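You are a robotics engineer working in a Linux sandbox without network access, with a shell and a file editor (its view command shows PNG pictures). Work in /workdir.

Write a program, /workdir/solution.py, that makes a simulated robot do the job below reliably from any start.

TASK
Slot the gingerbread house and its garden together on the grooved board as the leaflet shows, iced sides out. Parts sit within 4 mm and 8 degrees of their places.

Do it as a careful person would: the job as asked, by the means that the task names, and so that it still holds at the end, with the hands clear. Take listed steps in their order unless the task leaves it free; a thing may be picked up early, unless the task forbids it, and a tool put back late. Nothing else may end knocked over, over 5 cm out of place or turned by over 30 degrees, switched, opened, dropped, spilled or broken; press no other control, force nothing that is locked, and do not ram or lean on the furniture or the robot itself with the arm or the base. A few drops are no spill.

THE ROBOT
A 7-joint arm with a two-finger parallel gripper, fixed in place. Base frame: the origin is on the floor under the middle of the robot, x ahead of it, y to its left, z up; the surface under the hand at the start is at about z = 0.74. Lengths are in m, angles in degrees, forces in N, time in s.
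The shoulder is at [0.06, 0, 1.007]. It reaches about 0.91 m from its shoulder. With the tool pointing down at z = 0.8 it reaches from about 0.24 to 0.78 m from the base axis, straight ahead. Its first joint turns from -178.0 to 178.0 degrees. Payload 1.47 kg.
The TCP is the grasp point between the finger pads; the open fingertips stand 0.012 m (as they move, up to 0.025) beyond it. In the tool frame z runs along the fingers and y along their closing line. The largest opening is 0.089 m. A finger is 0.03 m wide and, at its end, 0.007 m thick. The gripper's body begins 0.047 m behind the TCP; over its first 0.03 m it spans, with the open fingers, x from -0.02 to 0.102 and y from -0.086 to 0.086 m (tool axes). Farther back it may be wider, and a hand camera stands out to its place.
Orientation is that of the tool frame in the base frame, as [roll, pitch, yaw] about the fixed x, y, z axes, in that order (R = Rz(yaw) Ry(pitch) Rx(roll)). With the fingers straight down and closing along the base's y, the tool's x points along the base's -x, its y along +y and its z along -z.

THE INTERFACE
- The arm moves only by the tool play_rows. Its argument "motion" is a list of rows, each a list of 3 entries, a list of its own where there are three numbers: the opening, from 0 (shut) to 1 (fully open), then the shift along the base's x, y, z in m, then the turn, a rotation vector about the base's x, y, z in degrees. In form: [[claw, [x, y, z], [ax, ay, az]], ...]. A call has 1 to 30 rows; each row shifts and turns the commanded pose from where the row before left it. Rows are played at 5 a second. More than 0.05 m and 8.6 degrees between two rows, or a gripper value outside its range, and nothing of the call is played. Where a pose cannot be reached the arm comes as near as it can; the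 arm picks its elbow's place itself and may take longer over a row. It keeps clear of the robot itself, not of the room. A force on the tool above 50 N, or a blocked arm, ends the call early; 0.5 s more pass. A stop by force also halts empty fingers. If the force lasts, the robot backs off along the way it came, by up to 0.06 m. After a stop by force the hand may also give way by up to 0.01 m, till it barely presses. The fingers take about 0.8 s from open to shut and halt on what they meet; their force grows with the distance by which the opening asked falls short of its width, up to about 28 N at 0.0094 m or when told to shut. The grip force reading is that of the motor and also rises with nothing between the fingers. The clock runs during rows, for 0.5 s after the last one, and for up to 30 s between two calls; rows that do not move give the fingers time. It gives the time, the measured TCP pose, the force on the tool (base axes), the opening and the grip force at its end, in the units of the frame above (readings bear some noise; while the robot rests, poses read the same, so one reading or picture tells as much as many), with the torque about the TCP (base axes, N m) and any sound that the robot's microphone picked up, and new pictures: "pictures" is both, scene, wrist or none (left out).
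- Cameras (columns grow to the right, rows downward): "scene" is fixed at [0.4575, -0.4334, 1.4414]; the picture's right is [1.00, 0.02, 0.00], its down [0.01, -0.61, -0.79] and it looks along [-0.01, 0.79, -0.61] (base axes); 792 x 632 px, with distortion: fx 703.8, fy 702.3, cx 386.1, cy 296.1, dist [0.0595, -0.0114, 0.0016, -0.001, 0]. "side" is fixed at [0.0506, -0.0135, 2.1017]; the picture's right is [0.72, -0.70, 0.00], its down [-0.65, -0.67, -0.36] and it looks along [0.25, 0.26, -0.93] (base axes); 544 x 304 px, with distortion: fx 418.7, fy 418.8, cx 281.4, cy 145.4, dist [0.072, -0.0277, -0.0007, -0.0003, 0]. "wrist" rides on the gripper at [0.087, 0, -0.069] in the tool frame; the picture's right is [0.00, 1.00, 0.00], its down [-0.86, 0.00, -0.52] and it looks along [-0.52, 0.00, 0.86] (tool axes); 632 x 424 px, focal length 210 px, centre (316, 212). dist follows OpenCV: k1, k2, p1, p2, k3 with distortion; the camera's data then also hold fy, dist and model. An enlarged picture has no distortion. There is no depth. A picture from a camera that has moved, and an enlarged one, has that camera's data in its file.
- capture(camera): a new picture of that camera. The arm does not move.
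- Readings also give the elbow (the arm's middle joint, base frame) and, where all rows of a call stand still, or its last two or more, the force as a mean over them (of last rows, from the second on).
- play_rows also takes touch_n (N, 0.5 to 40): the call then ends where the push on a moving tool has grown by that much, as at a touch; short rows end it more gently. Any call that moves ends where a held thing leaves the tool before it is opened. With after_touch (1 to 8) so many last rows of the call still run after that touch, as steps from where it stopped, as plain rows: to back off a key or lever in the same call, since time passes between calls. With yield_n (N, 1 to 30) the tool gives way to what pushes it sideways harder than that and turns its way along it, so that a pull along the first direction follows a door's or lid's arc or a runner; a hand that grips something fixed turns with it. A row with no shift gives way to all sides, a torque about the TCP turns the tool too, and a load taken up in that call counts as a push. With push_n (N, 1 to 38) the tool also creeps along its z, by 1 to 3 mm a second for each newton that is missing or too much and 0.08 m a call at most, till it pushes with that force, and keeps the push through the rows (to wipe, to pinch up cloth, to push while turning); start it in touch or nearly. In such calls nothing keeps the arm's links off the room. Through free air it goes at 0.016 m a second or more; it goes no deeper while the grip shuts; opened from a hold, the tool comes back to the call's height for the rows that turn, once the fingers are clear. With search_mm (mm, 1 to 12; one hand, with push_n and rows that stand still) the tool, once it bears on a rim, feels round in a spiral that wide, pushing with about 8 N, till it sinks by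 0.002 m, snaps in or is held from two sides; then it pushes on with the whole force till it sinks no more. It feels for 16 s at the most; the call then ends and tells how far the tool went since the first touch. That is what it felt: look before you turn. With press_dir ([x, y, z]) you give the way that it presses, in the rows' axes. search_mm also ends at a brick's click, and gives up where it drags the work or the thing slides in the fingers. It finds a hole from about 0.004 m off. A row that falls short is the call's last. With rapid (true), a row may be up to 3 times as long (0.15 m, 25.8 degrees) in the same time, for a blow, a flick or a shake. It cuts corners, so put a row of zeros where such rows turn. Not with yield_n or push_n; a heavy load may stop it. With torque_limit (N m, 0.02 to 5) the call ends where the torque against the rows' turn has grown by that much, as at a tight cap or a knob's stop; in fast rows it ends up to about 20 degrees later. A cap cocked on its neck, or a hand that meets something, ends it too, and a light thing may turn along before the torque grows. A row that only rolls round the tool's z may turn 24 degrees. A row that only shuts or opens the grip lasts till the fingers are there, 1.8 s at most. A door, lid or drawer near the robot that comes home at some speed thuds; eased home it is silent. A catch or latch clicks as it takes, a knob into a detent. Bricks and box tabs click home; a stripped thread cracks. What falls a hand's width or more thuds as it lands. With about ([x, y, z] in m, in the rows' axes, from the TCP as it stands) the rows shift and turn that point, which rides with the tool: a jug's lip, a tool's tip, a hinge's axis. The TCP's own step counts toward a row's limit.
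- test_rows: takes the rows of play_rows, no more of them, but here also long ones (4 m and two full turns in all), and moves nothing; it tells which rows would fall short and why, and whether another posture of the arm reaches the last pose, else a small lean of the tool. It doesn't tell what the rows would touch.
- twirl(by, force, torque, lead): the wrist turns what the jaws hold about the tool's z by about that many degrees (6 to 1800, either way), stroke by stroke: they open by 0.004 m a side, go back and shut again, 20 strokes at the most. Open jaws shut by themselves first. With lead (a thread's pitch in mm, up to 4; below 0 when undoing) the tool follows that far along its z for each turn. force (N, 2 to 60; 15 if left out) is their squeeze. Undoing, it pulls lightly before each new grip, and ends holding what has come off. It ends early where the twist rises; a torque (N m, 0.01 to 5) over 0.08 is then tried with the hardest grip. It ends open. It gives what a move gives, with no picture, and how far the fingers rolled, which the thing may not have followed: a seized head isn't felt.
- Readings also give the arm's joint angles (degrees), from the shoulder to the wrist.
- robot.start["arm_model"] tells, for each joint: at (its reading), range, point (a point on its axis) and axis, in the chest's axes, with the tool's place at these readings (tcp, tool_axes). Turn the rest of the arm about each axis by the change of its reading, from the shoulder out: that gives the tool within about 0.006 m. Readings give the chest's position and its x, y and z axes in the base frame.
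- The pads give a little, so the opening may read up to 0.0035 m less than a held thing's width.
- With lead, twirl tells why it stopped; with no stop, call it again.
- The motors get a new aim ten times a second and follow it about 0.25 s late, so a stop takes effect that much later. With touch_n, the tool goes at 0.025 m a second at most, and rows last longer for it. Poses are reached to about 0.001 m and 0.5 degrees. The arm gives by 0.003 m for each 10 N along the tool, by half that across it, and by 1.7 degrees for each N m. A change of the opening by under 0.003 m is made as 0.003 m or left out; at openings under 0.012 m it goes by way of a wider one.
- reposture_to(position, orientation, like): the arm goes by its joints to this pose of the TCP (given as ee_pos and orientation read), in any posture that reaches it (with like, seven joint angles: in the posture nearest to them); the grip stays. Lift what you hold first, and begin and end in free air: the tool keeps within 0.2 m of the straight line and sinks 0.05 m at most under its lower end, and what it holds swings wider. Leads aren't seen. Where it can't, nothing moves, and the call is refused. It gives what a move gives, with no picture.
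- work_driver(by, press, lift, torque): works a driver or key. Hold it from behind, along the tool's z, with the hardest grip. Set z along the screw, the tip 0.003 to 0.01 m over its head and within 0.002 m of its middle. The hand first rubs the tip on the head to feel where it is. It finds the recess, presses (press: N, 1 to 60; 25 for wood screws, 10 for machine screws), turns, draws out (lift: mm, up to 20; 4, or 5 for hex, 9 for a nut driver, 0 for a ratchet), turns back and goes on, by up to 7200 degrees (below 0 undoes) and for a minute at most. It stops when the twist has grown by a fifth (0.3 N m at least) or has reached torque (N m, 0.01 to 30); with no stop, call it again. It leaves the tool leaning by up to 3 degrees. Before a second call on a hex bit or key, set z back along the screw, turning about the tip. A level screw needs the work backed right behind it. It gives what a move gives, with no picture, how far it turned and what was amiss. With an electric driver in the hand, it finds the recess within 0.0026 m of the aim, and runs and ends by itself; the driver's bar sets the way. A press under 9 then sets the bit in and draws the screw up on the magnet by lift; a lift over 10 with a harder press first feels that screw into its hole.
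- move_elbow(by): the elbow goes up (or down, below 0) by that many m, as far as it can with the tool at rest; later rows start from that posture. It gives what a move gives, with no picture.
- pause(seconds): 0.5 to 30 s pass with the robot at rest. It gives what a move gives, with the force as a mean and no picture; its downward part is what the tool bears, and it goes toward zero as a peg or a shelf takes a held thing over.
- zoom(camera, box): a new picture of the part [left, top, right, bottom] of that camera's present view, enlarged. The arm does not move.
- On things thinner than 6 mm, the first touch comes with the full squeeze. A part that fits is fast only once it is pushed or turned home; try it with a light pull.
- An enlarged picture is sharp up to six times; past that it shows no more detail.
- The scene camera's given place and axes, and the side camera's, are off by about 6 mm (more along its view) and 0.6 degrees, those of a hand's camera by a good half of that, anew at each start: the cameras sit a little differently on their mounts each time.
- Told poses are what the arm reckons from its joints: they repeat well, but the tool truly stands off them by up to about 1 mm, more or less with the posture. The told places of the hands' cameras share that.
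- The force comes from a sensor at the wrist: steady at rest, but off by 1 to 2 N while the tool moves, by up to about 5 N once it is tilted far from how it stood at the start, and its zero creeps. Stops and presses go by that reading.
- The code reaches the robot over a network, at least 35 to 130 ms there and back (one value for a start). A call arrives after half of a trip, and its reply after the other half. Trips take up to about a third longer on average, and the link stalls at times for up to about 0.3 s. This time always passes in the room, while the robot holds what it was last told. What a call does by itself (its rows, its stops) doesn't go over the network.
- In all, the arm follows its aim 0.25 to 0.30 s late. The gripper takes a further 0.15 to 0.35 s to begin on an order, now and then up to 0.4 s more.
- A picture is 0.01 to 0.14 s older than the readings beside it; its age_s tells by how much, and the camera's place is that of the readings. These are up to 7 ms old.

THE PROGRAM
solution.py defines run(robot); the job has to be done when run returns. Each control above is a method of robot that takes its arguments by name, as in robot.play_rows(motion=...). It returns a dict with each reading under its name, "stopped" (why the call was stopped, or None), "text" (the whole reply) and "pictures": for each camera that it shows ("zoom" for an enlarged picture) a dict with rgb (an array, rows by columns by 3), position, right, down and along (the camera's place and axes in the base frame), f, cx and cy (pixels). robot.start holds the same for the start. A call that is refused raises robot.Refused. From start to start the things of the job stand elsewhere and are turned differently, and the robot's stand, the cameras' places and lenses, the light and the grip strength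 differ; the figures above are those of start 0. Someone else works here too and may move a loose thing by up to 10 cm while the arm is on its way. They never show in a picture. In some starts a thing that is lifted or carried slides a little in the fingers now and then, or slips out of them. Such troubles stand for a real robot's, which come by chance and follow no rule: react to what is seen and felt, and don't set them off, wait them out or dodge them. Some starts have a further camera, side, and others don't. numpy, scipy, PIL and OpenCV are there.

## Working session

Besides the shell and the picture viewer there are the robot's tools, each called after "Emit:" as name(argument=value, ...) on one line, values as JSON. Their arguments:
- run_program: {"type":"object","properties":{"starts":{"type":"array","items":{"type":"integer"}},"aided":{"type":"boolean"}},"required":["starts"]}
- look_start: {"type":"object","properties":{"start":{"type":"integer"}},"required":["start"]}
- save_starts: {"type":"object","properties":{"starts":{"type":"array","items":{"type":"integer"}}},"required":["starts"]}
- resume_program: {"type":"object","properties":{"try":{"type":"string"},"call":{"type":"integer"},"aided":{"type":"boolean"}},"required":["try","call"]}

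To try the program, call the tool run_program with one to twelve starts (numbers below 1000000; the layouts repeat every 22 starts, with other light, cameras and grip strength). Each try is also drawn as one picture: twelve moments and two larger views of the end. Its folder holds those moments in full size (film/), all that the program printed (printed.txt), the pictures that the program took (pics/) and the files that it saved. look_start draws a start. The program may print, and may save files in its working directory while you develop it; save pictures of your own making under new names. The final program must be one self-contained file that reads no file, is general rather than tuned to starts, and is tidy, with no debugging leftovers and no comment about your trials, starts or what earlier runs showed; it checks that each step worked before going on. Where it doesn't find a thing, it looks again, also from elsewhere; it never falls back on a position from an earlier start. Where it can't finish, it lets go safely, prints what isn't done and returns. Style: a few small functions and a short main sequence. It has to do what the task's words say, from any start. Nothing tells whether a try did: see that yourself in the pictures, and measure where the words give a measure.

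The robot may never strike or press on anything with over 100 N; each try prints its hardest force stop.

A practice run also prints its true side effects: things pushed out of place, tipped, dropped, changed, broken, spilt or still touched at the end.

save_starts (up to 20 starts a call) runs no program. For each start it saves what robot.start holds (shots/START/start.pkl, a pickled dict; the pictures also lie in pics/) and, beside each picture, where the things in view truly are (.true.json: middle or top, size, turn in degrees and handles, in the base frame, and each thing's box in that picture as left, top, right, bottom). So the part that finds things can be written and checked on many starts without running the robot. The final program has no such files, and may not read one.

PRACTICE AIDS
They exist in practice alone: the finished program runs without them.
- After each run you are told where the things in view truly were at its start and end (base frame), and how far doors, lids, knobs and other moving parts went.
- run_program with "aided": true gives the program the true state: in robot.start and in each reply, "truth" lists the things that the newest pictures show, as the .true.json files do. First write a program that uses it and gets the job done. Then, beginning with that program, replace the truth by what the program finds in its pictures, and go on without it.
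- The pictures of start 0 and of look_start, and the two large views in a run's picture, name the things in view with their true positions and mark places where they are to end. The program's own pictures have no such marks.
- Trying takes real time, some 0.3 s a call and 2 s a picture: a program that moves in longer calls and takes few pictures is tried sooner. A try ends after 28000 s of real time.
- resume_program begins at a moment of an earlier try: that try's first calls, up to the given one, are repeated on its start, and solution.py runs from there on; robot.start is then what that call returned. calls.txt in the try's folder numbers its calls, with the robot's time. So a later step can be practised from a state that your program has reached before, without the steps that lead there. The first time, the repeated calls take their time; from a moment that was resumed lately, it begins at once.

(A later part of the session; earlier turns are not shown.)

View /workdir/runs/002_start0/film.png

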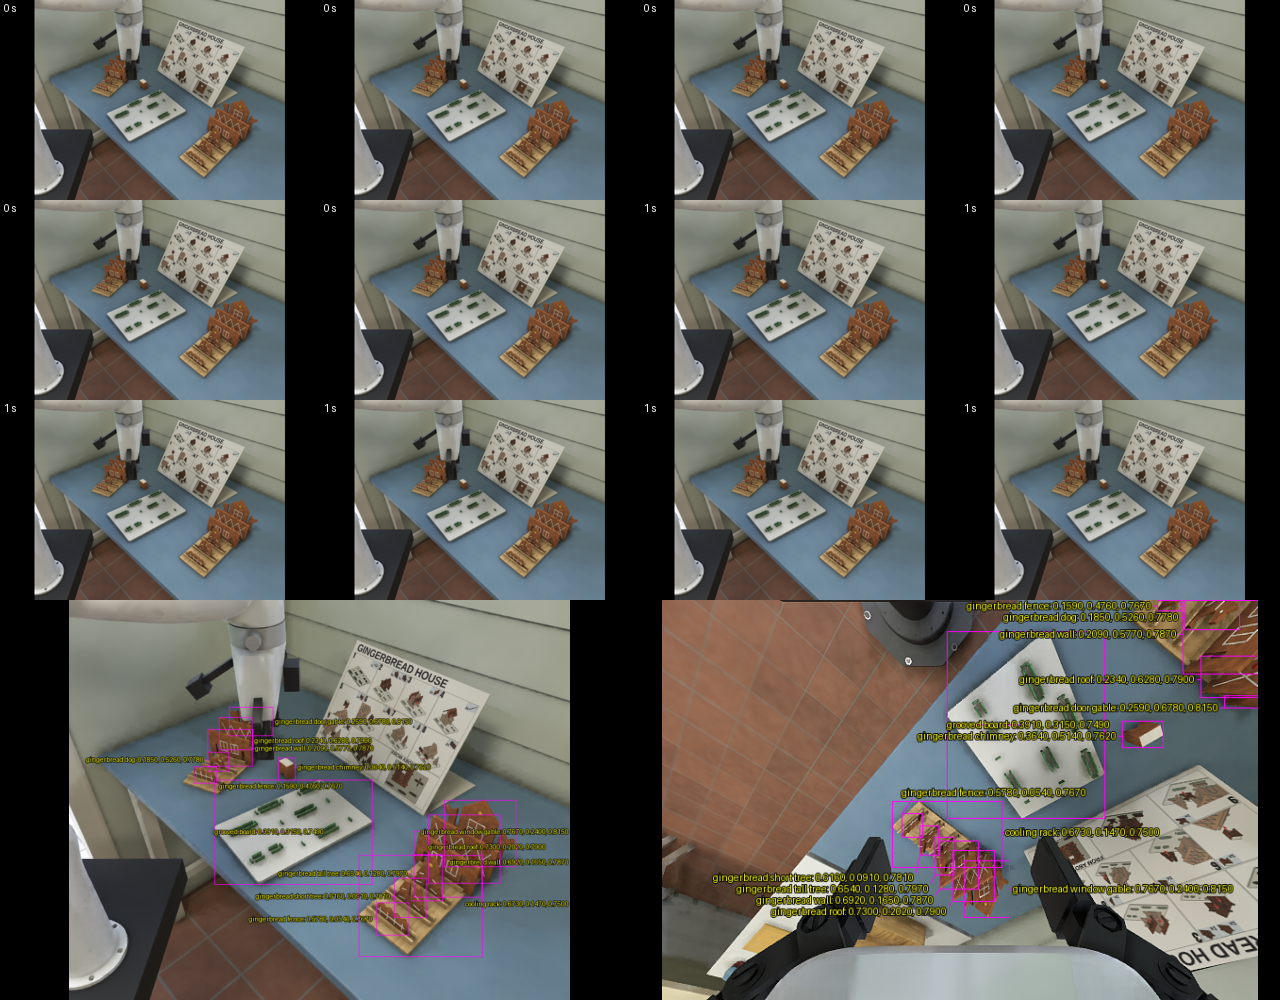

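View /workdir/runs/002_start0/pics/001_zoom.png

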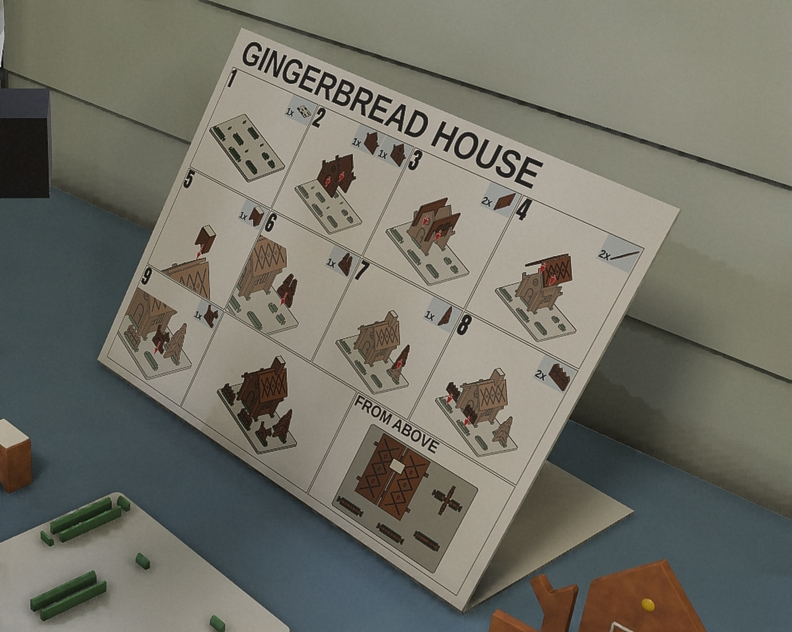

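View /workdir/runs/002_start0/pics/006_zoom.png

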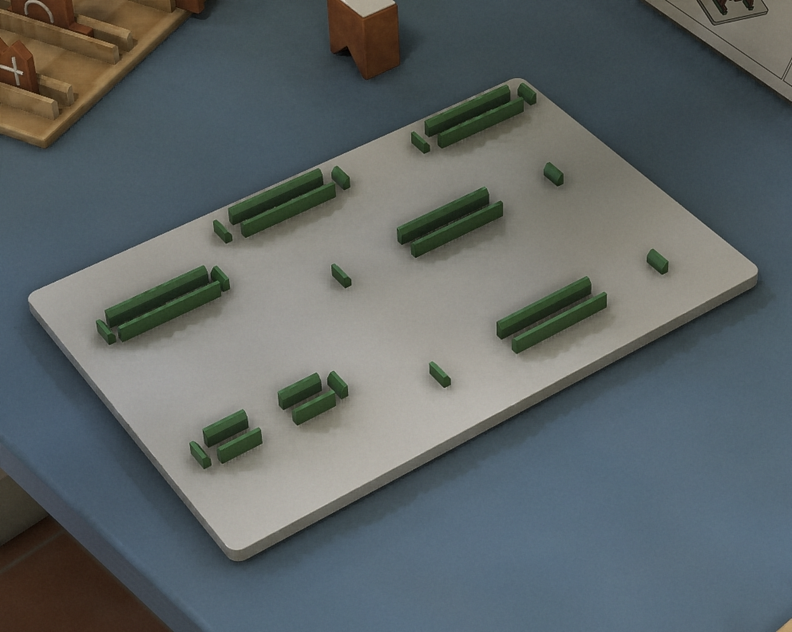

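View /workdir/runs/002_start0/pics/007_zoom.png

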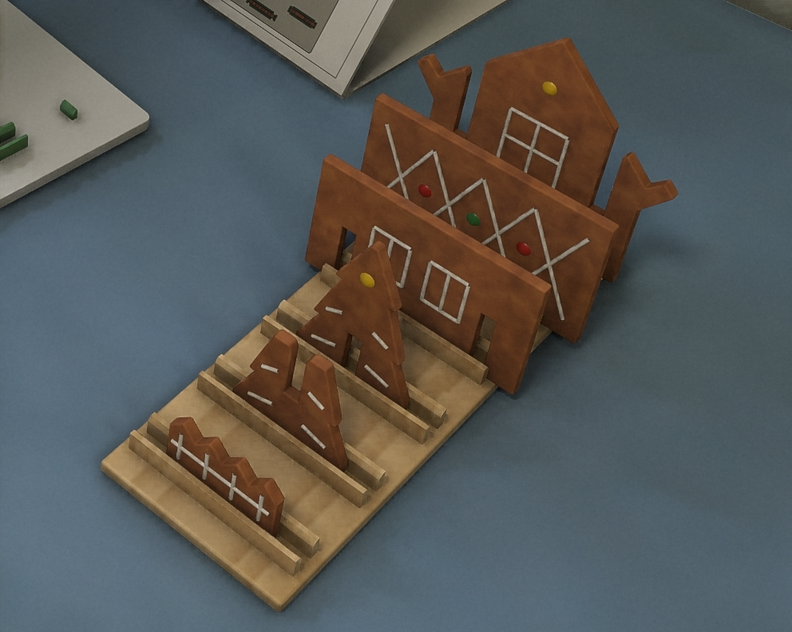

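View /workdir/runs/002_start0/pics/005_zoom.png

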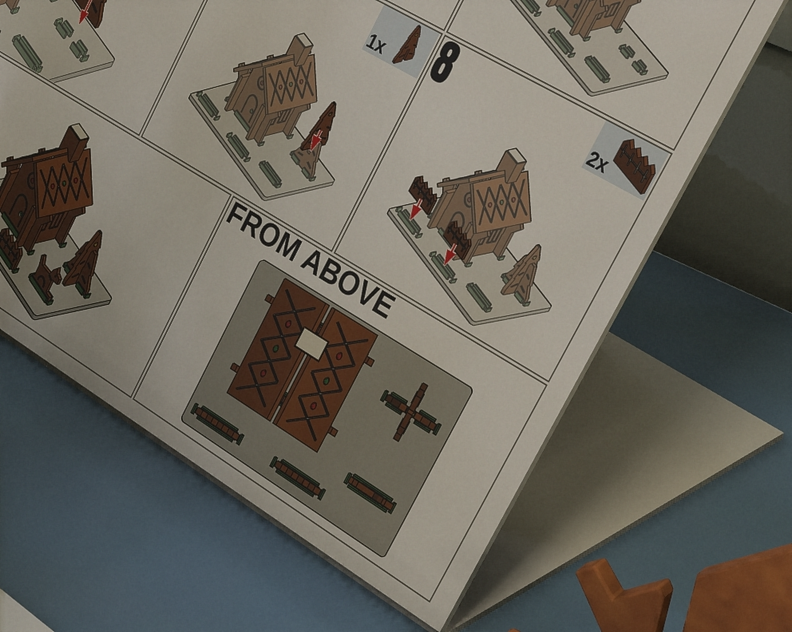

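```bash
cd /workdir; cat > lib_dev.py <<'EOF'
import pickle, json, numpy as np, cv2
def load(s):
    return pickle.load(open(f'/workdir/shots/{s}/start.pkl','rb'))
def truth(s):
    out={}
    import glob
    L=[]
    for f in glob.glob(f'/workdir/shots/{s}/pics/*.true.json'):
        for t in json.load(open(f))['things']:
            key=(t['name'],tuple(t['centre']))
            out[key]=t
    return list(out.values())
EOF
python3 - <<'EOF'
from lib_dev import *
ims=[]
for s in range(11):
    d=load(s)
    print('---',s,d['ee_pos'],d['orientation'],d['joint angles'],d['chest position'],{k:(v['rgb'].shape,np.round(v['position'],2).tolist(),v['f']) for k,v in d['pictures'].items()})
    for t in sorted(truth(s),key=lambda t:t['yaw']):
        print('   ',t['name'],t['centre'],t['size'],t['yaw'],t['tilt'], 'r=%.2f'%np.hypot(*t['centre'][:2]))
    im=d['pictures']['scene']['rgb']
    ims.append(cv2.resize(im,(640,510)))
ims.append(ims[0]*0)
for k in range(2):
    cv2.imwrite(f'pics/m{k}.png',np.vstack([np.hstack(ims[6*k+i*3:6*k+i*3+3]) for i in range(2)])[:,:,::-1])
EOF
```

```text
--- 0 [0.367, 0.1718, 1.0697] [-180.0, 0.0, 180.0] [63.2, -28.3, -26.3, 123.6, -12.2, 82.3, -138.6] [-0.0001, 0.0, 1.007] {'scene': ((632, 792, 3), [0.46, -0.43, 1.44], 703.8), 'wrist': ((424, 632, 3), [0.28, 0.17, 1.14], 209.9), 'side': ((304, 544, 3), [0.05, -0.01, 2.1], 418.7)}
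    grooved board [0.391, 0.315, 0.749] [0.3, 0.2, 0.019] -143.0 0 r=0.50
    gingerbread chimney [0.364, 0.514, 0.762] [0.036, 0.024, 0.044] -51.0 0 r=0.63
    gingerbread fence [0.578, 0.054, 0.767] [0.064, 0.007, 0.038] -45.0 0 r=0.58
    gingerbread short tree [0.616, 0.091, 0.781] [0.066, 0.007, 0.066] -45.0 0 r=0.62
    gingerbread tall tree [0.654, 0.128, 0.797] [0.066, 0.007, 0.098] -45.0 0 r=0.67
    gingerbread wall [0.692, 0.165, 0.787] [0.13, 0.007, 0.078] -45.0 0 r=0.71
    gingerbread roof [0.73, 0.202, 0.79] [0.14, 0.007, 0.085] -45.0 0 r=0.76
    gingerbread window gable [0.767, 0.24, 0.815] [0.154, 0.007, 0.135] -45.0 0 r=0.80
    cooling rack [0.673, 0.147, 0.75] [0.11, 0.315, 0.02] -45.0 0 r=0.69
    gingerbread fence [0.159, 0.476, 0.767] [0.064, 0.007, 0.038] -26.0 0 r=0.50
    gingerbread dog [0.185, 0.526, 0.778] [0.06, 0.007, 0.06] -26.0 0 r=0.56
    gingerbread wall [0.209, 0.577, 0.787] [0.13, 0.007, 0.078] -26.0 0 r=0.61
    gingerbread roof [0.234, 0.628, 0.79] [0.14, 0.007, 0.085] -26.0 0 r=0.67
    gingerbread door gable [0.259, 0.678, 0.815] [0.154, 0.007, 0.135] -26.0 0 r=0.73
--- 1 [0.1988, 0.3106, 1.0836] [-180.0, 0.0, -180.0] [63.5, -26.8, 1.9, 123.3, 0.9, 83.5, -114.9] [0.0, -0.0001, 1.007] {'scene': ((632, 792, 3), [0.73, -0.71, 1.64], 888.0), 'wrist': ((424, 632, 3), [0.11, 0.31, 1.15], 209.9), 'side': ((304, 544, 3), [0.37, 0.02, 1.78], 305.8)}
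    grooved board [0.504, 0.338, 0.749] [0.3, 0.2, 0.019] -63.0 0 r=0.61
    gingerbread fence [0.596, 0.044, 0.767] [0.064, 0.007, 0.038] -57.0 0 r=0.60
    gingerbread short tree [0.641, 0.073, 0.781] [0.066, 0.007, 0.066] -57.0 0 r=0.65
    gingerbread tall tree [0.685, 0.102, 0.797] [0.066, 0.007, 0.098] -57.0 0 r=0.69
    gingerbread wall [0.73, 0.13, 0.787] [0.13, 0.007, 0.078] -57.0 0 r=0.74
    gingerbread roof [0.774, 0.159, 0.79] [0.14, 0.007, 0.085] -57.0 0 r=0.79
    gingerbread window gable [0.819, 0.188, 0.815] [0.154, 0.007, 0.135] -57.0 0 r=0.84
    gingerbread fence [0.239, 0.452, 0.767] [0.064, 0.007, 0.038] -35.0 0 r=0.51
    gingerbread dog [0.272, 0.497, 0.778] [0.06, 0.007, 0.06] -35.0 0 r=0.57
    gingerbread wall [0.304, 0.544, 0.787] [0.13, 0.007, 0.078] -35.0 0 r=0.62
    gingerbread roof [0.336, 0.59, 0.79] [0.14, 0.007, 0.085] -35.0 0 r=0.68
    gingerbread door gable [0.369, 0.636, 0.815] [0.154, 0.007, 0.135] -35.0 0 r=0.74
    cooling rack [0.304, 0.544, 0.75] [0.11, 0.275, 0.02] -35.0 0 r=0.62
    gingerbread chimney [0.152, 0.435, 0.762] [0.036, 0.024, 0.044] 103.0 0 r=0.46
--- 2 [0.1312, 0.421, 1.0208] [179.9, 0.0, 180.0] [79.5, -9.8, 0.8, 118.6, 0.2, 71.1, -99.8] [0.0001, -0.0002, 1.0068] {'scene': ((632, 792, 3), [0.38, -0.79, 1.64], 888.0), 'wrist': ((424, 632, 3), [0.04, 0.42, 1.09], 209.9), 'side': ((304, 544, 3), [0.42, -0.07, 1.78], 282.6)}
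    gingerbread fence [0.268, 0.375, 0.767] [0.064, 0.007, 0.038] -28.0 0 r=0.46
    gingerbread dog [0.296, 0.424, 0.778] [0.06, 0.007, 0.06] -28.0 0 r=0.52
    gingerbread wall [0.322, 0.474, 0.787] [0.13, 0.007, 0.078] -28.0 0 r=0.57
    gingerbread roof [0.349, 0.524, 0.79] [0.14, 0.007, 0.085] -28.0 0 r=0.63
    gingerbread door gable [0.376, 0.573, 0.815] [0.154, 0.007, 0.135] -28.0 0 r=0.69
    cooling rack [0.322, 0.474, 0.75] [0.11, 0.275, 0.02] -28.0 0 r=0.57
    gingerbread fence [0.636, -0.035, 0.767] [0.064, 0.007, 0.038] -24.0 0 r=0.64
    gingerbread short tree [0.658, 0.013, 0.781] [0.066, 0.007, 0.066] -24.0 0 r=0.66
    gingerbread tall tree [0.68, 0.061, 0.797] [0.066, 0.007, 0.098] -24.0 0 r=0.68
    gingerbread wall [0.702, 0.109, 0.787] [0.13, 0.007, 0.078] -24.0 0 r=0.71
    gingerbread roof [0.724, 0.158, 0.79] [0.14, 0.007, 0.085] -24.0 0 r=0.74
    gingerbread window gable [0.746, 0.206, 0.815] [0.154, 0.007, 0.135] -24.0 0 r=0.77
    gingerbread chimney [0.07, 0.47, 0.762] [0.036, 0.024, 0.044] 17.0 0 r=0.48
    grooved board [0.483, 0.265, 0.749] [0.3, 0.2, 0.019] 46.0 0 r=0.55
--- 3 [0.4392, 0.106, 1.0538] [-180.0, 0.1, -180.0] [89.9, -37.2, -55.7, 118.0, -30.1, 85.8, -137.0] [0.0, -0.0, 1.0069] {'scene': ((632, 792, 3), [0.25, -0.7, 1.6], 767.0), 'wrist': ((424, 632, 3), [0.35, 0.1, 1.12], 209.9), 'side': ((304, 544, 3), [0.23, 0.05, 1.89], 314.5)}
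    gingerbread chimney [0.358, 0.394, 0.762] [0.036, 0.024, 0.044] -114.0 0 r=0.53
    gingerbread fence [0.338, 0.25, 0.767] [0.064, 0.007, 0.038] -91.0 0 r=0.42
    gingerbread dog [0.394, 0.248, 0.778] [0.06, 0.007, 0.06] -91.0 0 r=0.47
    gingerbread wall [0.45, 0.248, 0.787] [0.13, 0.007, 0.078] -91.0 0 r=0.51
    gingerbread roof [0.507, 0.247, 0.79] [0.14, 0.007, 0.085] -91.0 0 r=0.56
    gingerbread door gable [0.563, 0.246, 0.815] [0.154, 0.007, 0.135] -91.0 0 r=0.61
    cooling rack [0.45, 0.248, 0.75] [0.11, 0.275, 0.02] -91.0 0 r=0.51
    leaflet [0.81, 0.032, 0.873] [0.42, 0.193, 0.265] -81.0 0 r=0.81
    gingerbread fence [0.349, -0.402, 0.767] [0.064, 0.007, 0.038] -71.0 0 r=0.53
    gingerbread short tree [0.399, -0.384, 0.781] [0.066, 0.007, 0.066] -71.0 0 r=0.55
    gingerbread tall tree [0.45, -0.367, 0.797] [0.066, 0.007, 0.098] -71.0 0 r=0.58
    gingerbread wall [0.5, -0.35, 0.787] [0.13, 0.007, 0.078] -71.0 0 r=0.61
    gingerbread roof [0.55, -0.333, 0.79] [0.14, 0.007, 0.085] -71.0 0 r=0.64
    gingerbread window gable [0.6, -0.315, 0.815] [0.154, 0.007, 0.135] -71.0 0 r=0.68
    grooved board [0.48, -0.044, 0.749] [0.3, 0.2, 0.019] -60.0 0 r=0.48
--- 4 [0.0654, 0.4979, 1.0157] [-180.0, 0.0, 180.0] [89.2, 3.9, 0.2, 104.3, 0.0, 71.8, -90.6] [0.0, 0.0001, 1.007] {'scene': ((632, 792, 3), [0.63, -0.31, 1.44], 765.2), 'wrist': ((424, 632, 3), [-0.02, 0.5, 1.09], 209.9), 'side': ((304, 544, 3), [0.26, 0.12, 1.77], 290.1)}
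    gingerbread fence [0.561, 0.11, 0.767] [0.064, 0.007, 0.038] -38.0 0 r=0.57
    gingerbread short tree [0.594, 0.152, 0.781] [0.066, 0.007, 0.066] -38.0 0 r=0.61
    gingerbread tall tree [0.626, 0.194, 0.797] [0.066, 0.007, 0.098] -38.0 0 r=0.66
    gingerbread wall [0.659, 0.236, 0.787] [0.13, 0.007, 0.078] -38.0 0 r=0.70
    gingerbread roof [0.691, 0.278, 0.79] [0.14, 0.007, 0.085] -38.0 0 r=0.74
    gingerbread window gable [0.724, 0.32, 0.815] [0.154, 0.007, 0.135] -38.0 0 r=0.79
    gingerbread fence [0.183, 0.477, 0.767] [0.064, 0.007, 0.038] -30.0 0 r=0.51
    gingerbread dog [0.211, 0.525, 0.778] [0.06, 0.007, 0.06] -30.0 0 r=0.57
    gingerbread wall [0.238, 0.575, 0.787] [0.13, 0.007, 0.078] -30.0 0 r=0.62
    gingerbread roof [0.266, 0.624, 0.79] [0.14, 0.007, 0.085] -30.0 0 r=0.68
    gingerbread door gable [0.293, 0.673, 0.815] [0.154, 0.007, 0.135] -30.0 0 r=0.73
    cooling rack [0.238, 0.575, 0.75] [0.11, 0.275, 0.02] -30.0 0 r=0.62
    grooved board [0.457, 0.459, 0.749] [0.3, 0.2, 0.019] 42.0 0 r=0.65
    gingerbread chimney [0.439, 0.703, 0.762] [0.036, 0.024, 0.044] 179.0 0 r=0.83
--- 5 [0.3978, 0.3566, 1.037] [-180.0, 0.0, -180.0] [46.0, 2.3, 0.6, 102.8, 0.0, 74.9, -133.4] [0.0001, -0.0, 1.0069] {'scene': ((632, 792, 3), [0.73, -0.52, 1.43], 713.5), 'wrist': ((424, 632, 3), [0.31, 0.36, 1.11], 209.9), 'side': ((304, 544, 3), [0.33, 0.33, 2.17], 400.2)}
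    gingerbread fence [0.63, -0.028, 0.767] [0.064, 0.007, 0.038] -56.0 0 r=0.63
    gingerbread short tree [0.674, 0.001, 0.781] [0.066, 0.007, 0.066] -56.0 0 r=0.67
    gingerbread tall tree [0.718, 0.031, 0.797] [0.066, 0.007, 0.098] -56.0 0 r=0.72
    gingerbread wall [0.762, 0.06, 0.787] [0.13, 0.007, 0.078] -56.0 0 r=0.76
    gingerbread roof [0.806, 0.09, 0.79] [0.14, 0.007, 0.085] -56.0 0 r=0.81
    gingerbread window gable [0.85, 0.119, 0.815] [0.154, 0.007, 0.135] -56.0 0 r=0.86
    gingerbread fence [0.15, 0.355, 0.767] [0.064, 0.007, 0.038] -48.0 0 r=0.39
    gingerbread dog [0.192, 0.392, 0.778] [0.06, 0.007, 0.06] -48.0 0 r=0.44
    gingerbread wall [0.233, 0.431, 0.787] [0.13, 0.007, 0.078] -48.0 0 r=0.49
    gingerbread roof [0.275, 0.469, 0.79] [0.14, 0.007, 0.085] -48.0 0 r=0.54
    gingerbread door gable [0.316, 0.507, 0.815] [0.154, 0.007, 0.135] -48.0 0 r=0.60
    cooling rack [0.233, 0.431, 0.75] [0.11, 0.275, 0.02] -48.0 0 r=0.49
    leaflet [0.749, 0.449, 0.873] [0.42, 0.193, 0.265] -43.0 0 r=0.87
    gingerbread chimney [0.375, 0.611, 0.762] [0.036, 0.024, 0.044] 46.0 0 r=0.72
    grooved board [0.469, 0.28, 0.749] [0.3, 0.2, 0.019] 72.0 0 r=0.55
--- 6 [0.3694, 0.1216, 0.9829] [-180.0, 0.0, -180.0] [72.8, -38.9, -42.0, 139.0, -26.0, 73.6, -134.5] [-0.0, 0.0, 1.0068] {'scene': ((632, 792, 3), [0.85, -0.6, 2.26], 888.0), 'wrist': ((424, 632, 3), [0.28, 0.12, 1.05], 209.9), 'side': ((304, 544, 3), [0.25, 0.14, 1.86], 312.7)}
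    gingerbread chimney [0.123, 0.713, 0.762] [0.036, 0.024, 0.044] -93.0 0 r=0.72
    gingerbread fence [0.112, 0.5, 0.767] [0.064, 0.007, 0.038] -56.0 0 r=0.51
    gingerbread dog [0.159, 0.53, 0.778] [0.06, 0.007, 0.06] -56.0 0 r=0.55
    gingerbread wall [0.206, 0.562, 0.787] [0.13, 0.007, 0.078] -56.0 0 r=0.60
    gingerbread roof [0.253, 0.593, 0.79] [0.14, 0.007, 0.085] -56.0 0 r=0.64
    gingerbread door gable [0.3, 0.624, 0.815] [0.154, 0.007, 0.135] -56.0 0 r=0.69
    gingerbread fence [0.536, 0.063, 0.767] [0.064, 0.007, 0.038] -47.0 0 r=0.54
    gingerbread short tree [0.574, 0.1, 0.781] [0.066, 0.007, 0.066] -47.0 0 r=0.58
    gingerbread tall tree [0.613, 0.136, 0.797] [0.066, 0.007, 0.098] -47.0 0 r=0.63
    gingerbread wall [0.651, 0.173, 0.787] [0.13, 0.007, 0.078] -47.0 0 r=0.67
    gingerbread roof [0.69, 0.209, 0.79] [0.14, 0.007, 0.085] -47.0 0 r=0.72
    gingerbread window gable [0.729, 0.245, 0.815] [0.154, 0.007, 0.135] -47.0 0 r=0.77
    cooling rack [0.632, 0.154, 0.75] [0.11, 0.315, 0.02] -47.0 0 r=0.65
    grooved board [0.436, 0.378, 0.749] [0.3, 0.2, 0.019] 155.0 0 r=0.58
--- 7 [0.4584, 0.2739, 1.0104] [180.0, 0.0, -179.9] [29.9, 1.2, 4.7, 108.3, -0.1, 70.4, -145.5] [0.0001, 0.0001, 1.007] {'scene': ((632, 792, 3), [0.09, -0.44, 1.54], 783.3), 'wrist': ((424, 632, 3), [0.37, 0.27, 1.08], 209.9), 'side': ((304, 544, 3), [0.15, 0.1, 2.18], 418.7)}
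    leaflet [0.831, 0.175, 0.873] [0.42, 0.193, 0.265] -92.0 0 r=0.85
    gingerbread fence [0.477, -0.197, 0.767] [0.064, 0.007, 0.038] -88.0 0 r=0.52
    gingerbread short tree [0.53, -0.195, 0.781] [0.066, 0.007, 0.066] -88.0 0 r=0.56
    gingerbread tall tree [0.582, -0.193, 0.797] [0.066, 0.007, 0.098] -88.0 0 r=0.61
    gingerbread wall [0.635, -0.192, 0.787] [0.13, 0.007, 0.078] -88.0 0 r=0.66
    gingerbread roof [0.688, -0.19, 0.79] [0.14, 0.007, 0.085] -88.0 0 r=0.71
    gingerbread window gable [0.741, -0.189, 0.815] [0.154, 0.007, 0.135] -88.0 0 r=0.76
    gingerbread fence [0.399, 0.398, 0.767] [0.064, 0.007, 0.038] -71.0 0 r=0.56
    gingerbread dog [0.453, 0.416, 0.778] [0.06, 0.007, 0.06] -71.0 0 r=0.62
    gingerbread wall [0.505, 0.435, 0.787] [0.13, 0.007, 0.078] -71.0 0 r=0.67
    gingerbread roof [0.558, 0.454, 0.79] [0.14, 0.007, 0.085] -71.0 0 r=0.72
    gingerbread door gable [0.611, 0.473, 0.815] [0.154, 0.007, 0.135] -71.0 0 r=0.77
    cooling rack [0.505, 0.435, 0.75] [0.11, 0.275, 0.02] -71.0 0 r=0.67
    grooved board [0.517, 0.13, 0.749] [0.3, 0.2, 0.019] 51.0 0 r=0.53
    gingerbread chimney [0.407, 0.595, 0.762] [0.036, 0.024, 0.044] 150.0 0 r=0.72
--- 8 [0.4189, -0.3307, 1.0389] [-179.9, 0.0, 179.9] [-39.5, 1.7, -3.2, 103.2, 0.1, 75.1, 137.4] [-0.0002, 0.0, 1.007] {'scene': ((632, 792, 3), [0.3, 0.5, 1.5], 704.7), 'wrist': ((424, 632, 3), [0.33, -0.33, 1.11], 209.9), 'side': ((304, 544, 3), [0.08, -0.25, 2.15], 415.7)}
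    gingerbread fence [0.309, 0.103, 0.767] [0.064, 0.007, 0.038] -84.0 0 r=0.33
    gingerbread dog [0.365, 0.108, 0.778] [0.06, 0.007, 0.06] -84.0 0 r=0.38
    gingerbread wall [0.421, 0.115, 0.787] [0.13, 0.007, 0.078] -84.0 0 r=0.44
    gingerbread roof [0.476, 0.121, 0.79] [0.14, 0.007, 0.085] -84.0 0 r=0.49
    gingerbread door gable [0.532, 0.126, 0.815] [0.154, 0.007, 0.135] -84.0 0 r=0.55
    gingerbread fence [0.331, -0.574, 0.767] [0.064, 0.007, 0.038] -78.0 0 r=0.66
    gingerbread short tree [0.382, -0.563, 0.781] [0.066, 0.007, 0.066] -78.0 0 r=0.68
    gingerbread tall tree [0.434, -0.551, 0.797] [0.066, 0.007, 0.098] -78.0 0 r=0.70
    gingerbread wall [0.486, -0.54, 0.787] [0.13, 0.007, 0.078] -78.0 0 r=0.73
    gingerbread roof [0.538, -0.529, 0.79] [0.14, 0.007, 0.085] -78.0 0 r=0.75
    gingerbread window gable [0.589, -0.517, 0.815] [0.154, 0.007, 0.135] -78.0 0 r=0.78
    cooling rack [0.46, -0.546, 0.75] [0.11, 0.315, 0.02] -78.0 0 r=0.71
    grooved board [0.459, -0.229, 0.749] [0.3, 0.2, 0.019] 76.0 0 r=0.51
    gingerbread chimney [0.642, 0.102, 0.762] [0.036, 0.024, 0.044] 101.0 0 r=0.65
--- 9 [0.2587, -0.2496, 1.0438] [180.0, 0.0, -180.0] [-50.5, -31.5, -0.8, 133.2, -0.4, 78.3, 128.9] [0.0001, -0.0, 1.007] {'scene': ((632, 792, 3), [-0.23, 0.63, 1.74], 888.0), 'wrist': ((424, 632, 3), [0.17, -0.25, 1.11], 209.9), 'side': ((304, 544, 3), [0.05, -0.13, 2.12], 418.7)}
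    gingerbread fence [0.383, -0.381, 0.767] [0.064, 0.007, 0.038] -84.0 0 r=0.54
    gingerbread short tree [0.436, -0.376, 0.781] [0.066, 0.007, 0.066] -84.0 0 r=0.58
    gingerbread tall tree [0.489, -0.371, 0.797] [0.066, 0.007, 0.098] -84.0 0 r=0.61
    gingerbread wall [0.541, -0.365, 0.787] [0.13, 0.007, 0.078] -84.0 0 r=0.65
    gingerbread roof [0.594, -0.36, 0.79] [0.14, 0.007, 0.085] -84.0 0 r=0.69
    gingerbread window gable [0.647, -0.355, 0.815] [0.154, 0.007, 0.135] -84.0 0 r=0.74
    cooling rack [0.515, -0.368, 0.75] [0.11, 0.315, 0.02] -84.0 0 r=0.63
    gingerbread fence [0.317, 0.126, 0.767] [0.064, 0.007, 0.038] -74.0 0 r=0.34
    gingerbread dog [0.371, 0.141, 0.778] [0.06, 0.007, 0.06] -74.0 0 r=0.40
    gingerbread wall [0.425, 0.157, 0.787] [0.13, 0.007, 0.078] -74.0 0 r=0.45
    gingerbread roof [0.479, 0.173, 0.79] [0.14, 0.007, 0.085] -74.0 0 r=0.51
    gingerbread door gable [0.533, 0.189, 0.815] [0.154, 0.007, 0.135] -74.0 0 r=0.57
    gingerbread chimney [0.544, 0.304, 0.762] [0.036, 0.024, 0.044] 14.0 0 r=0.62
    grooved board [0.481, -0.099, 0.749] [0.3, 0.2, 0.019] 163.0 0 r=0.49
--- 10 [0.4151, 0.3358, 1.0368] [179.9, 0.0, 180.0] [41.8, 1.8, 1.7, 103.3, 0.0, 74.8, -136.6] [-0.0001, -0.0, 1.0071] {'scene': ((632, 792, 3), [0.66, -0.4, 1.41], 758.9), 'wrist': ((424, 632, 3), [0.33, 0.34, 1.11], 209.9), 'side': ((304, 544, 3), [0.17, 0.19, 1.79], 295.6)}
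    grooved board [0.481, 0.419, 0.749] [0.3, 0.2, 0.019] -53.0 0 r=0.64
    gingerbread fence [0.117, 0.453, 0.767] [0.064, 0.007, 0.038] -44.0 0 r=0.47
    gingerbread dog [0.157, 0.492, 0.778] [0.06, 0.007, 0.06] -44.0 0 r=0.52
    gingerbread wall [0.196, 0.533, 0.787] [0.13, 0.007, 0.078] -44.0 0 r=0.57
    gingerbread roof [0.235, 0.573, 0.79] [0.14, 0.007, 0.085] -44.0 0 r=0.62
    gingerbread door gable [0.275, 0.614, 0.815] [0.154, 0.007, 0.135] -44.0 0 r=0.67
    cooling rack [0.196, 0.533, 0.75] [0.11, 0.275, 0.02] -44.0 0 r=0.57
    leaflet [0.757, 0.517, 0.873] [0.42, 0.193, 0.265] -43.0 0 r=0.92
    gingerbread fence [0.599, 0.045, 0.767] [0.064, 0.007, 0.038] -24.0 0 r=0.60
    gingerbread short tree [0.621, 0.093, 0.781] [0.066, 0.007, 0.066] -24.0 0 r=0.63
    gingerbread tall tree [0.642, 0.142, 0.797] [0.066, 0.007, 0.098] -24.0 0 r=0.66
    gingerbread wall [0.663, 0.191, 0.787] [0.13, 0.007, 0.078] -24.0 0 r=0.69
    gingerbread roof [0.684, 0.239, 0.79] [0.14, 0.007, 0.085] -24.0 0 r=0.72
    gingerbread window gable [0.706, 0.288, 0.815] [0.154, 0.007, 0.135] -24.0 0 r=0.76
    cooling rack [0.652, 0.166, 0.75] [0.11, 0.315, 0.02] -24.0 0 r=0.67
    gingerbread chimney [0.353, 0.674, 0.762] [0.036, 0.024, 0.044] -15.0 0 r=0.76
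```

View /workdir/pics/m0.png

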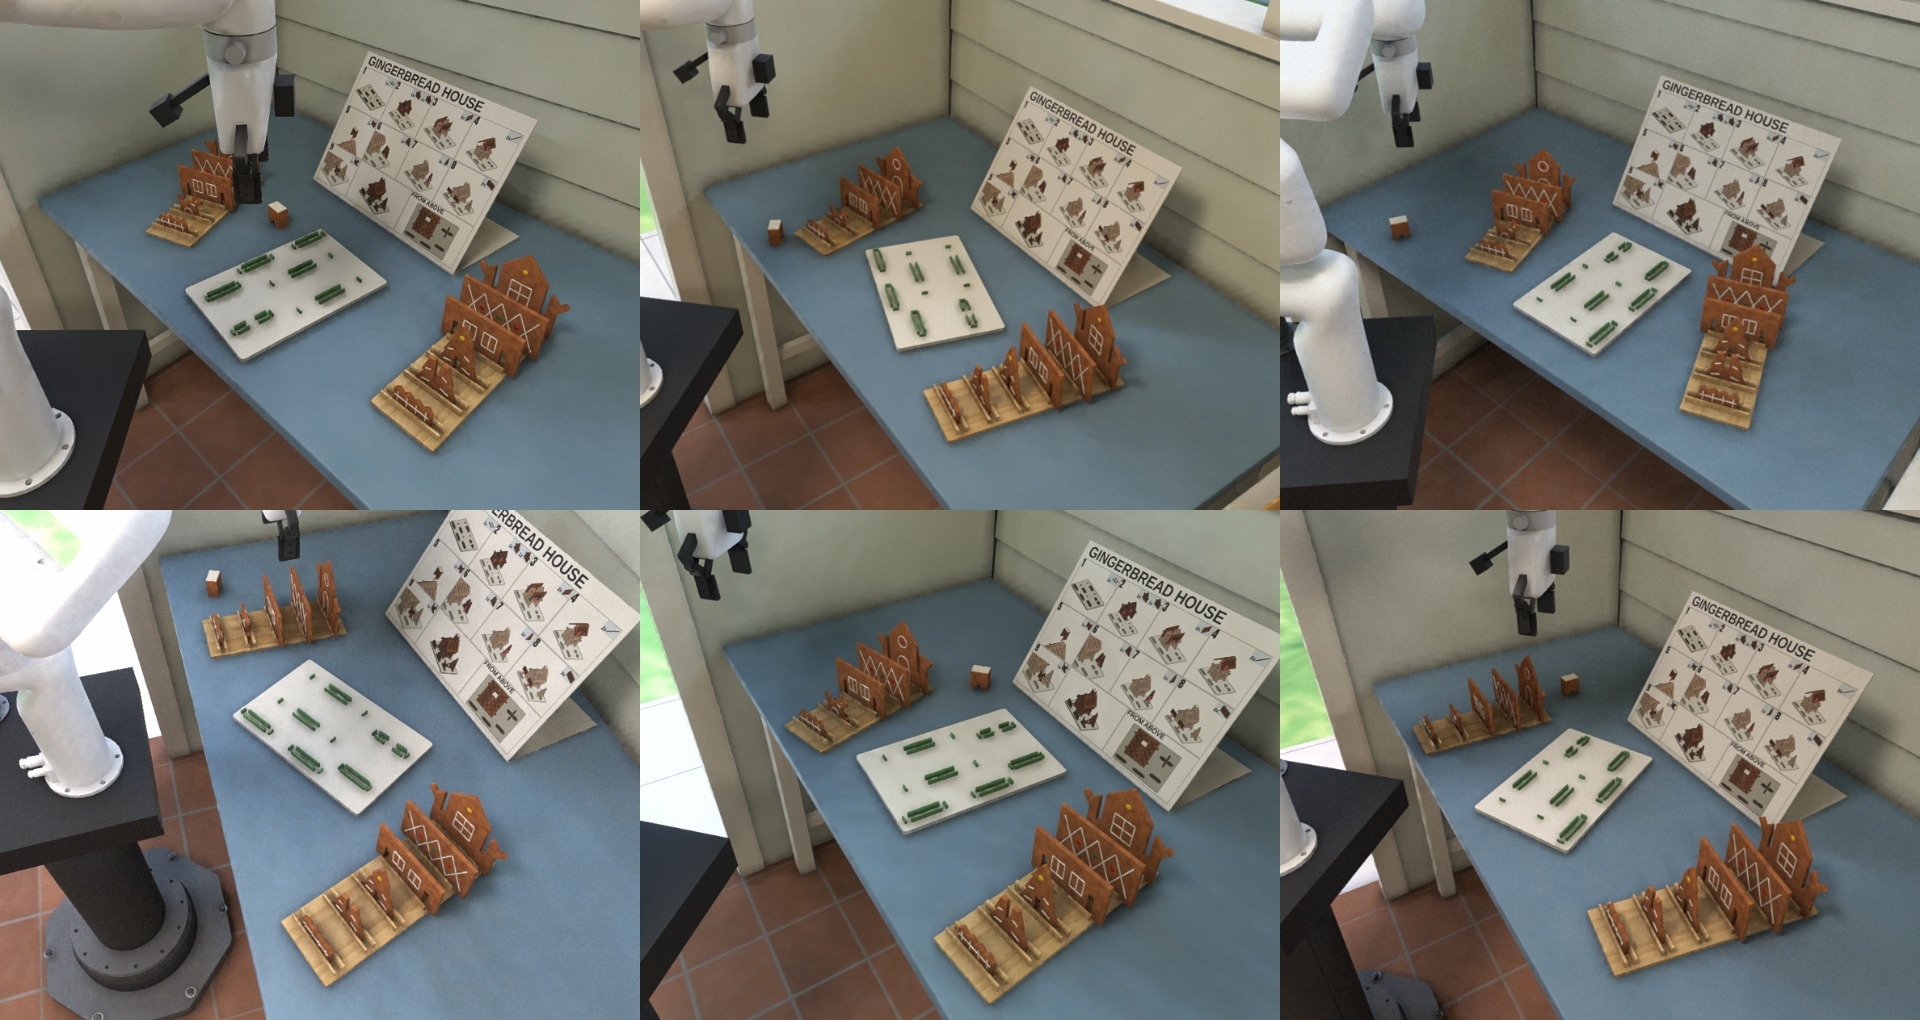

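View /workdir/pics/m1.png

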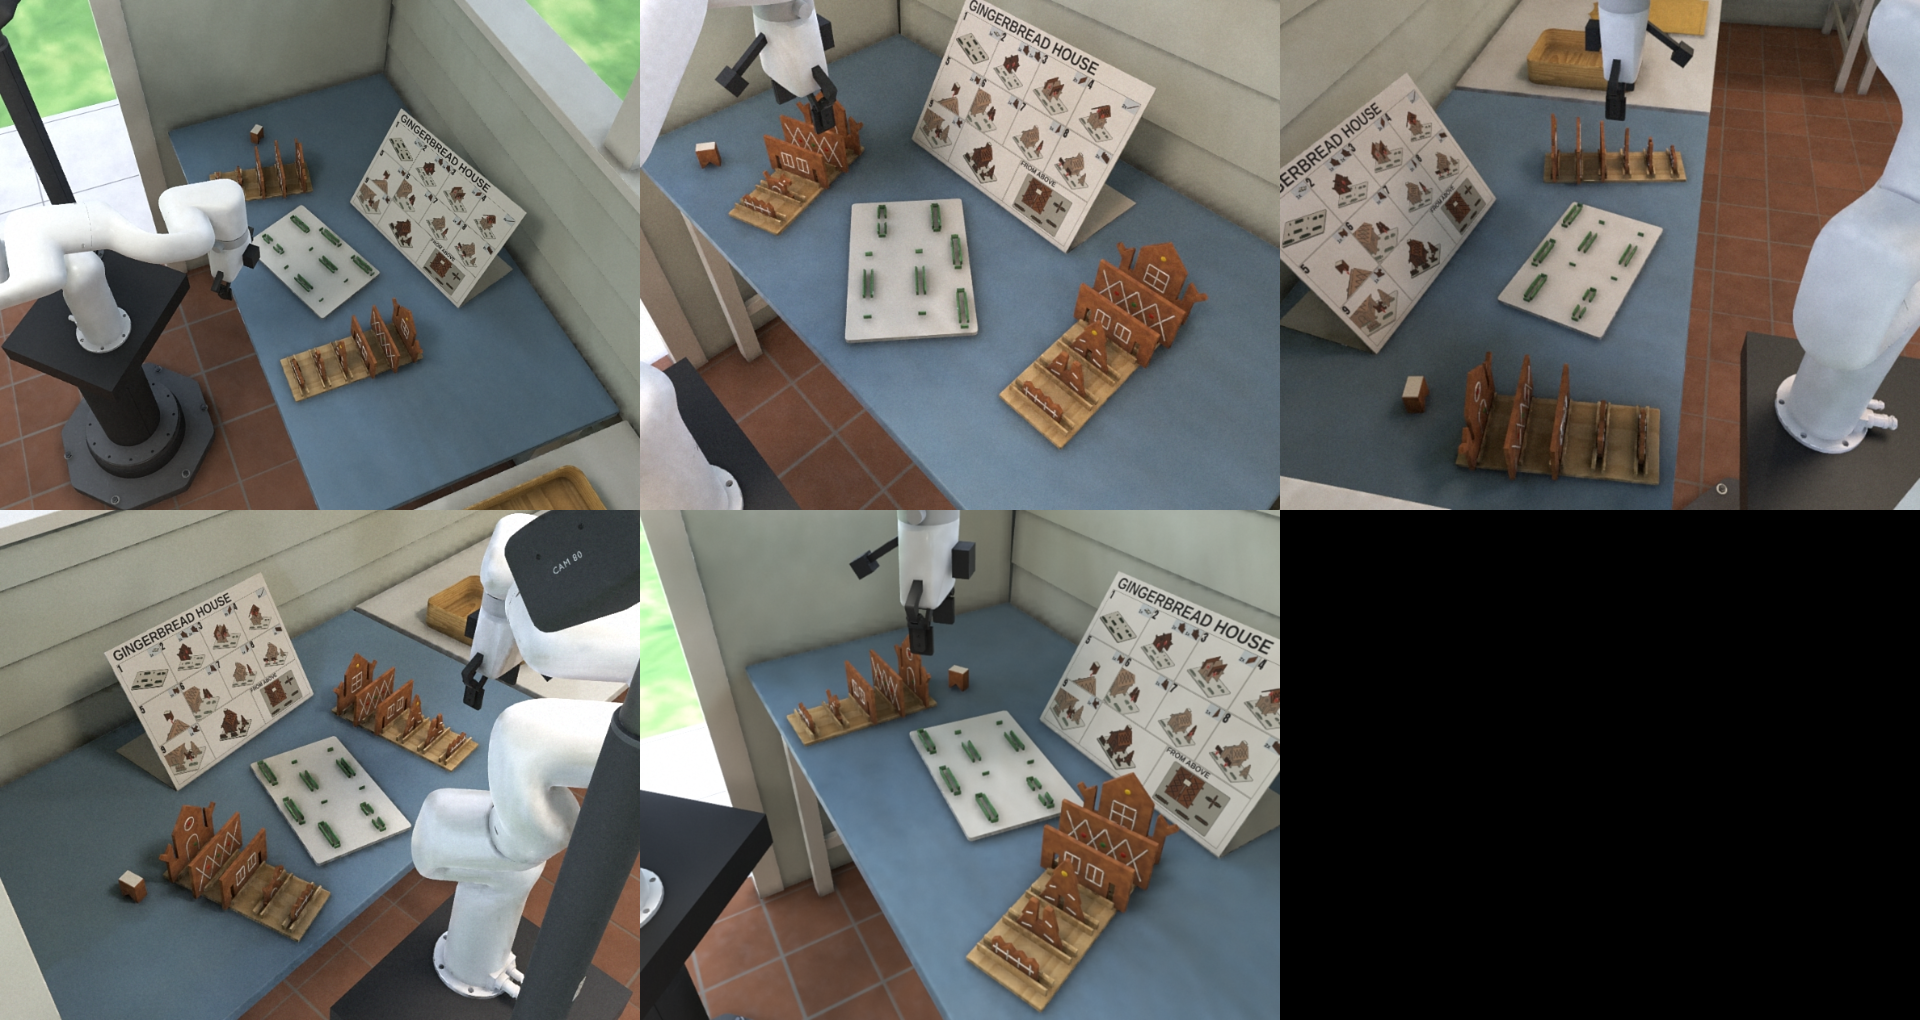

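```bash
cd /workdir; cat > solution.py <<'EOF'
def run(robot):
    for y in (10,105,200):
        for x in (335,430,525):
            robot.zoom(camera='scene', box=[x,y,x+132,y+105])
EOF
```

```text
(no output)
```

Emit:
run_program(starts=[7])

```text
start 7: the program ran to its end; ended at 1 s after 9 calls; force stops 0; side effects: none; picture: runs/003_start7/film.png
truly, at the start (base frame, m): grooved board middle [0.517, 0.13, 0.749], turned 51.0 degrees; gingerbread fence middle [0.399, 0.398, 0.767], turned -71.0 degrees; gingerbread dog middle [0.453, 0.416, 0.778], turned -71.0 degrees; gingerbread wall middle [0.505, 0.435, 0.787], turned -71.0 degrees; gingerbread roof middle [0.558, 0.454, 0.79], turned -71.0 degrees; gingerbread door gable middle [0.611, 0.473, 0.815], turned -71.0 degrees; gingerbread fence middle [0.477, -0.197, 0.767], turned -88.0 degrees; gingerbread short tree middle [0.53, -0.195, 0.781], turned -88.0 degrees; gingerbread tall tree middle [0.582, -0.193, 0.797], turned -88.0 degrees; gingerbread wall middle [0.635, -0.192, 0.787], turned -88.0 degrees; gingerbread roof middle [0.688, -0.19, 0.79], turned -88.0 degrees; gingerbread window gable middle [0.741, -0.189, 0.815], turned -88.0 degrees; gingerbread chimney middle [0.407, 0.595, 0.762], turned 150.0 degrees; cooling rack middle [0.505, 0.435, 0.75], turned -71.0 degrees; leaflet middle [0.831, 0.175, 0.873], turned -92.0 degrees
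truly, at the end (base frame, m): grooved board middle [0.517, 0.13, 0.749], turned 51.0 degrees; gingerbread fence middle [0.399, 0.398, 0.767], turned -71.0 degrees; gingerbread dog middle [0.453, 0.416, 0.778], turned -71.0 degrees; gingerbread wall middle [0.505, 0.435, 0.787], turned -71.0 degrees; gingerbread roof middle [0.558, 0.454, 0.79], turned -71.0 degrees; gingerbread door gable middle [0.611, 0.473, 0.815], turned -71.0 degrees; gingerbread fence middle [0.477, -0.197, 0.767], turned -88.0 degrees; gingerbread short tree middle [0.53, -0.195, 0.781], turned -88.0 degrees; gingerbread tall tree middle [0.582, -0.193, 0.797], turned -88.0 degrees; gingerbread wall middle [0.635, -0.192, 0.787], turned -88.0 degrees; gingerbread roof middle [0.688, -0.19, 0.79], turned -88.0 degrees; gingerbread window gable middle [0.741, -0.189, 0.815], turned -88.0 degrees; gingerbread chimney middle [0.407, 0.595, 0.762], turned 150.0 degrees; cooling rack middle [0.505, 0.435, 0.75], turned -71.0 degrees; leaflet middle [0.831, 0.175, 0.873], turned -92.0 degrees
```

```bash
cd /workdir; cat >> lib_dev.py <<'EOF'
def pic(path):
    d=json.load(open(path.replace('.png','.json')))
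    d={k:(np.array(v) if isinstance(v,list) else v) for k,v in d.items()}
    d['rgb']=cv2.imread(path)[:,:,::-1].copy()
    return d
def proj(c,P):
    P=np.asarray(P,float)
    Q=P-c['position']
    x=Q@c['right'];y=Q@c['down'];z=Q@c['along']
    x=x/z;y=y/z
    if 'dist' in c:
        k1,k2,p1,p2,k3=c['dist']
        r2=x*x+y*y
        f=1+k1*r2+k2*r2*r2+k3*r2**3
        x,y=x*f+2*p1*x*y+p2*(r2+2*x*x), y*f+p1*(r2+2*y*y)+2*p2*x*y
    return np.stack([c['f']*x+c['cx'],c.get('fy',c['f'])*y+c['cy']],-1)
def save(name,im):
    cv2.imwrite('/workdir/pics/'+name+'.png',im[:,:,::-1] if im.ndim==3 else im)
EOF
python3 - <<'EOF'
from lib_dev import *
cs=[pic(f'runs/003_start7/pics/{i:03d}_zoom.png') for i in range(1,10)]
sc=pic('runs/003_start7/pics/000_scene.png')
# leaflet corners in scene px (from mosaic scale 792/640)
k=792/640
src=np.float32([[967-640,492-510],[1156-640,598-510],[1068-640,760-510],[912-640,648-510]])
src=np.float32([[978-640,-20],[1156-640,88],[1068-640,250],[912-640,138]])*k
W,H=2100,1450
Hm=cv2.getPerspectiveTransform(np.float32([[0,0],[W,0],[W,H],[0,H]]),src)
g=np.stack(np.meshgrid(np.arange(W),np.arange(H)),-1).astype(np.float32)
p=cv2.perspectiveTransform(g.reshape(-1,1,2),Hm).reshape(H,W,2)
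ray=(p[...,0:1]-sc['cx'])/sc['f']*sc['right']+(p[...,1:2]-sc['cy'])/sc['f']*sc['down']+sc['along']
P=sc['position']+ray
out=np.zeros((H,W,3),np.uint8)
for c in cs:
    q=proj(c,P).astype(np.float32)
    m=(q[...,0]>2)&(q[...,0]<789)&(q[...,1]>2)&(q[...,1]<629)
    w=cv2.remap(c['rgb'],q[...,0],q[...,1],cv2.INTER_CUBIC)
    out[m]=w[m]
save('leaf',out)
EOF
```

```text
(no output)
```

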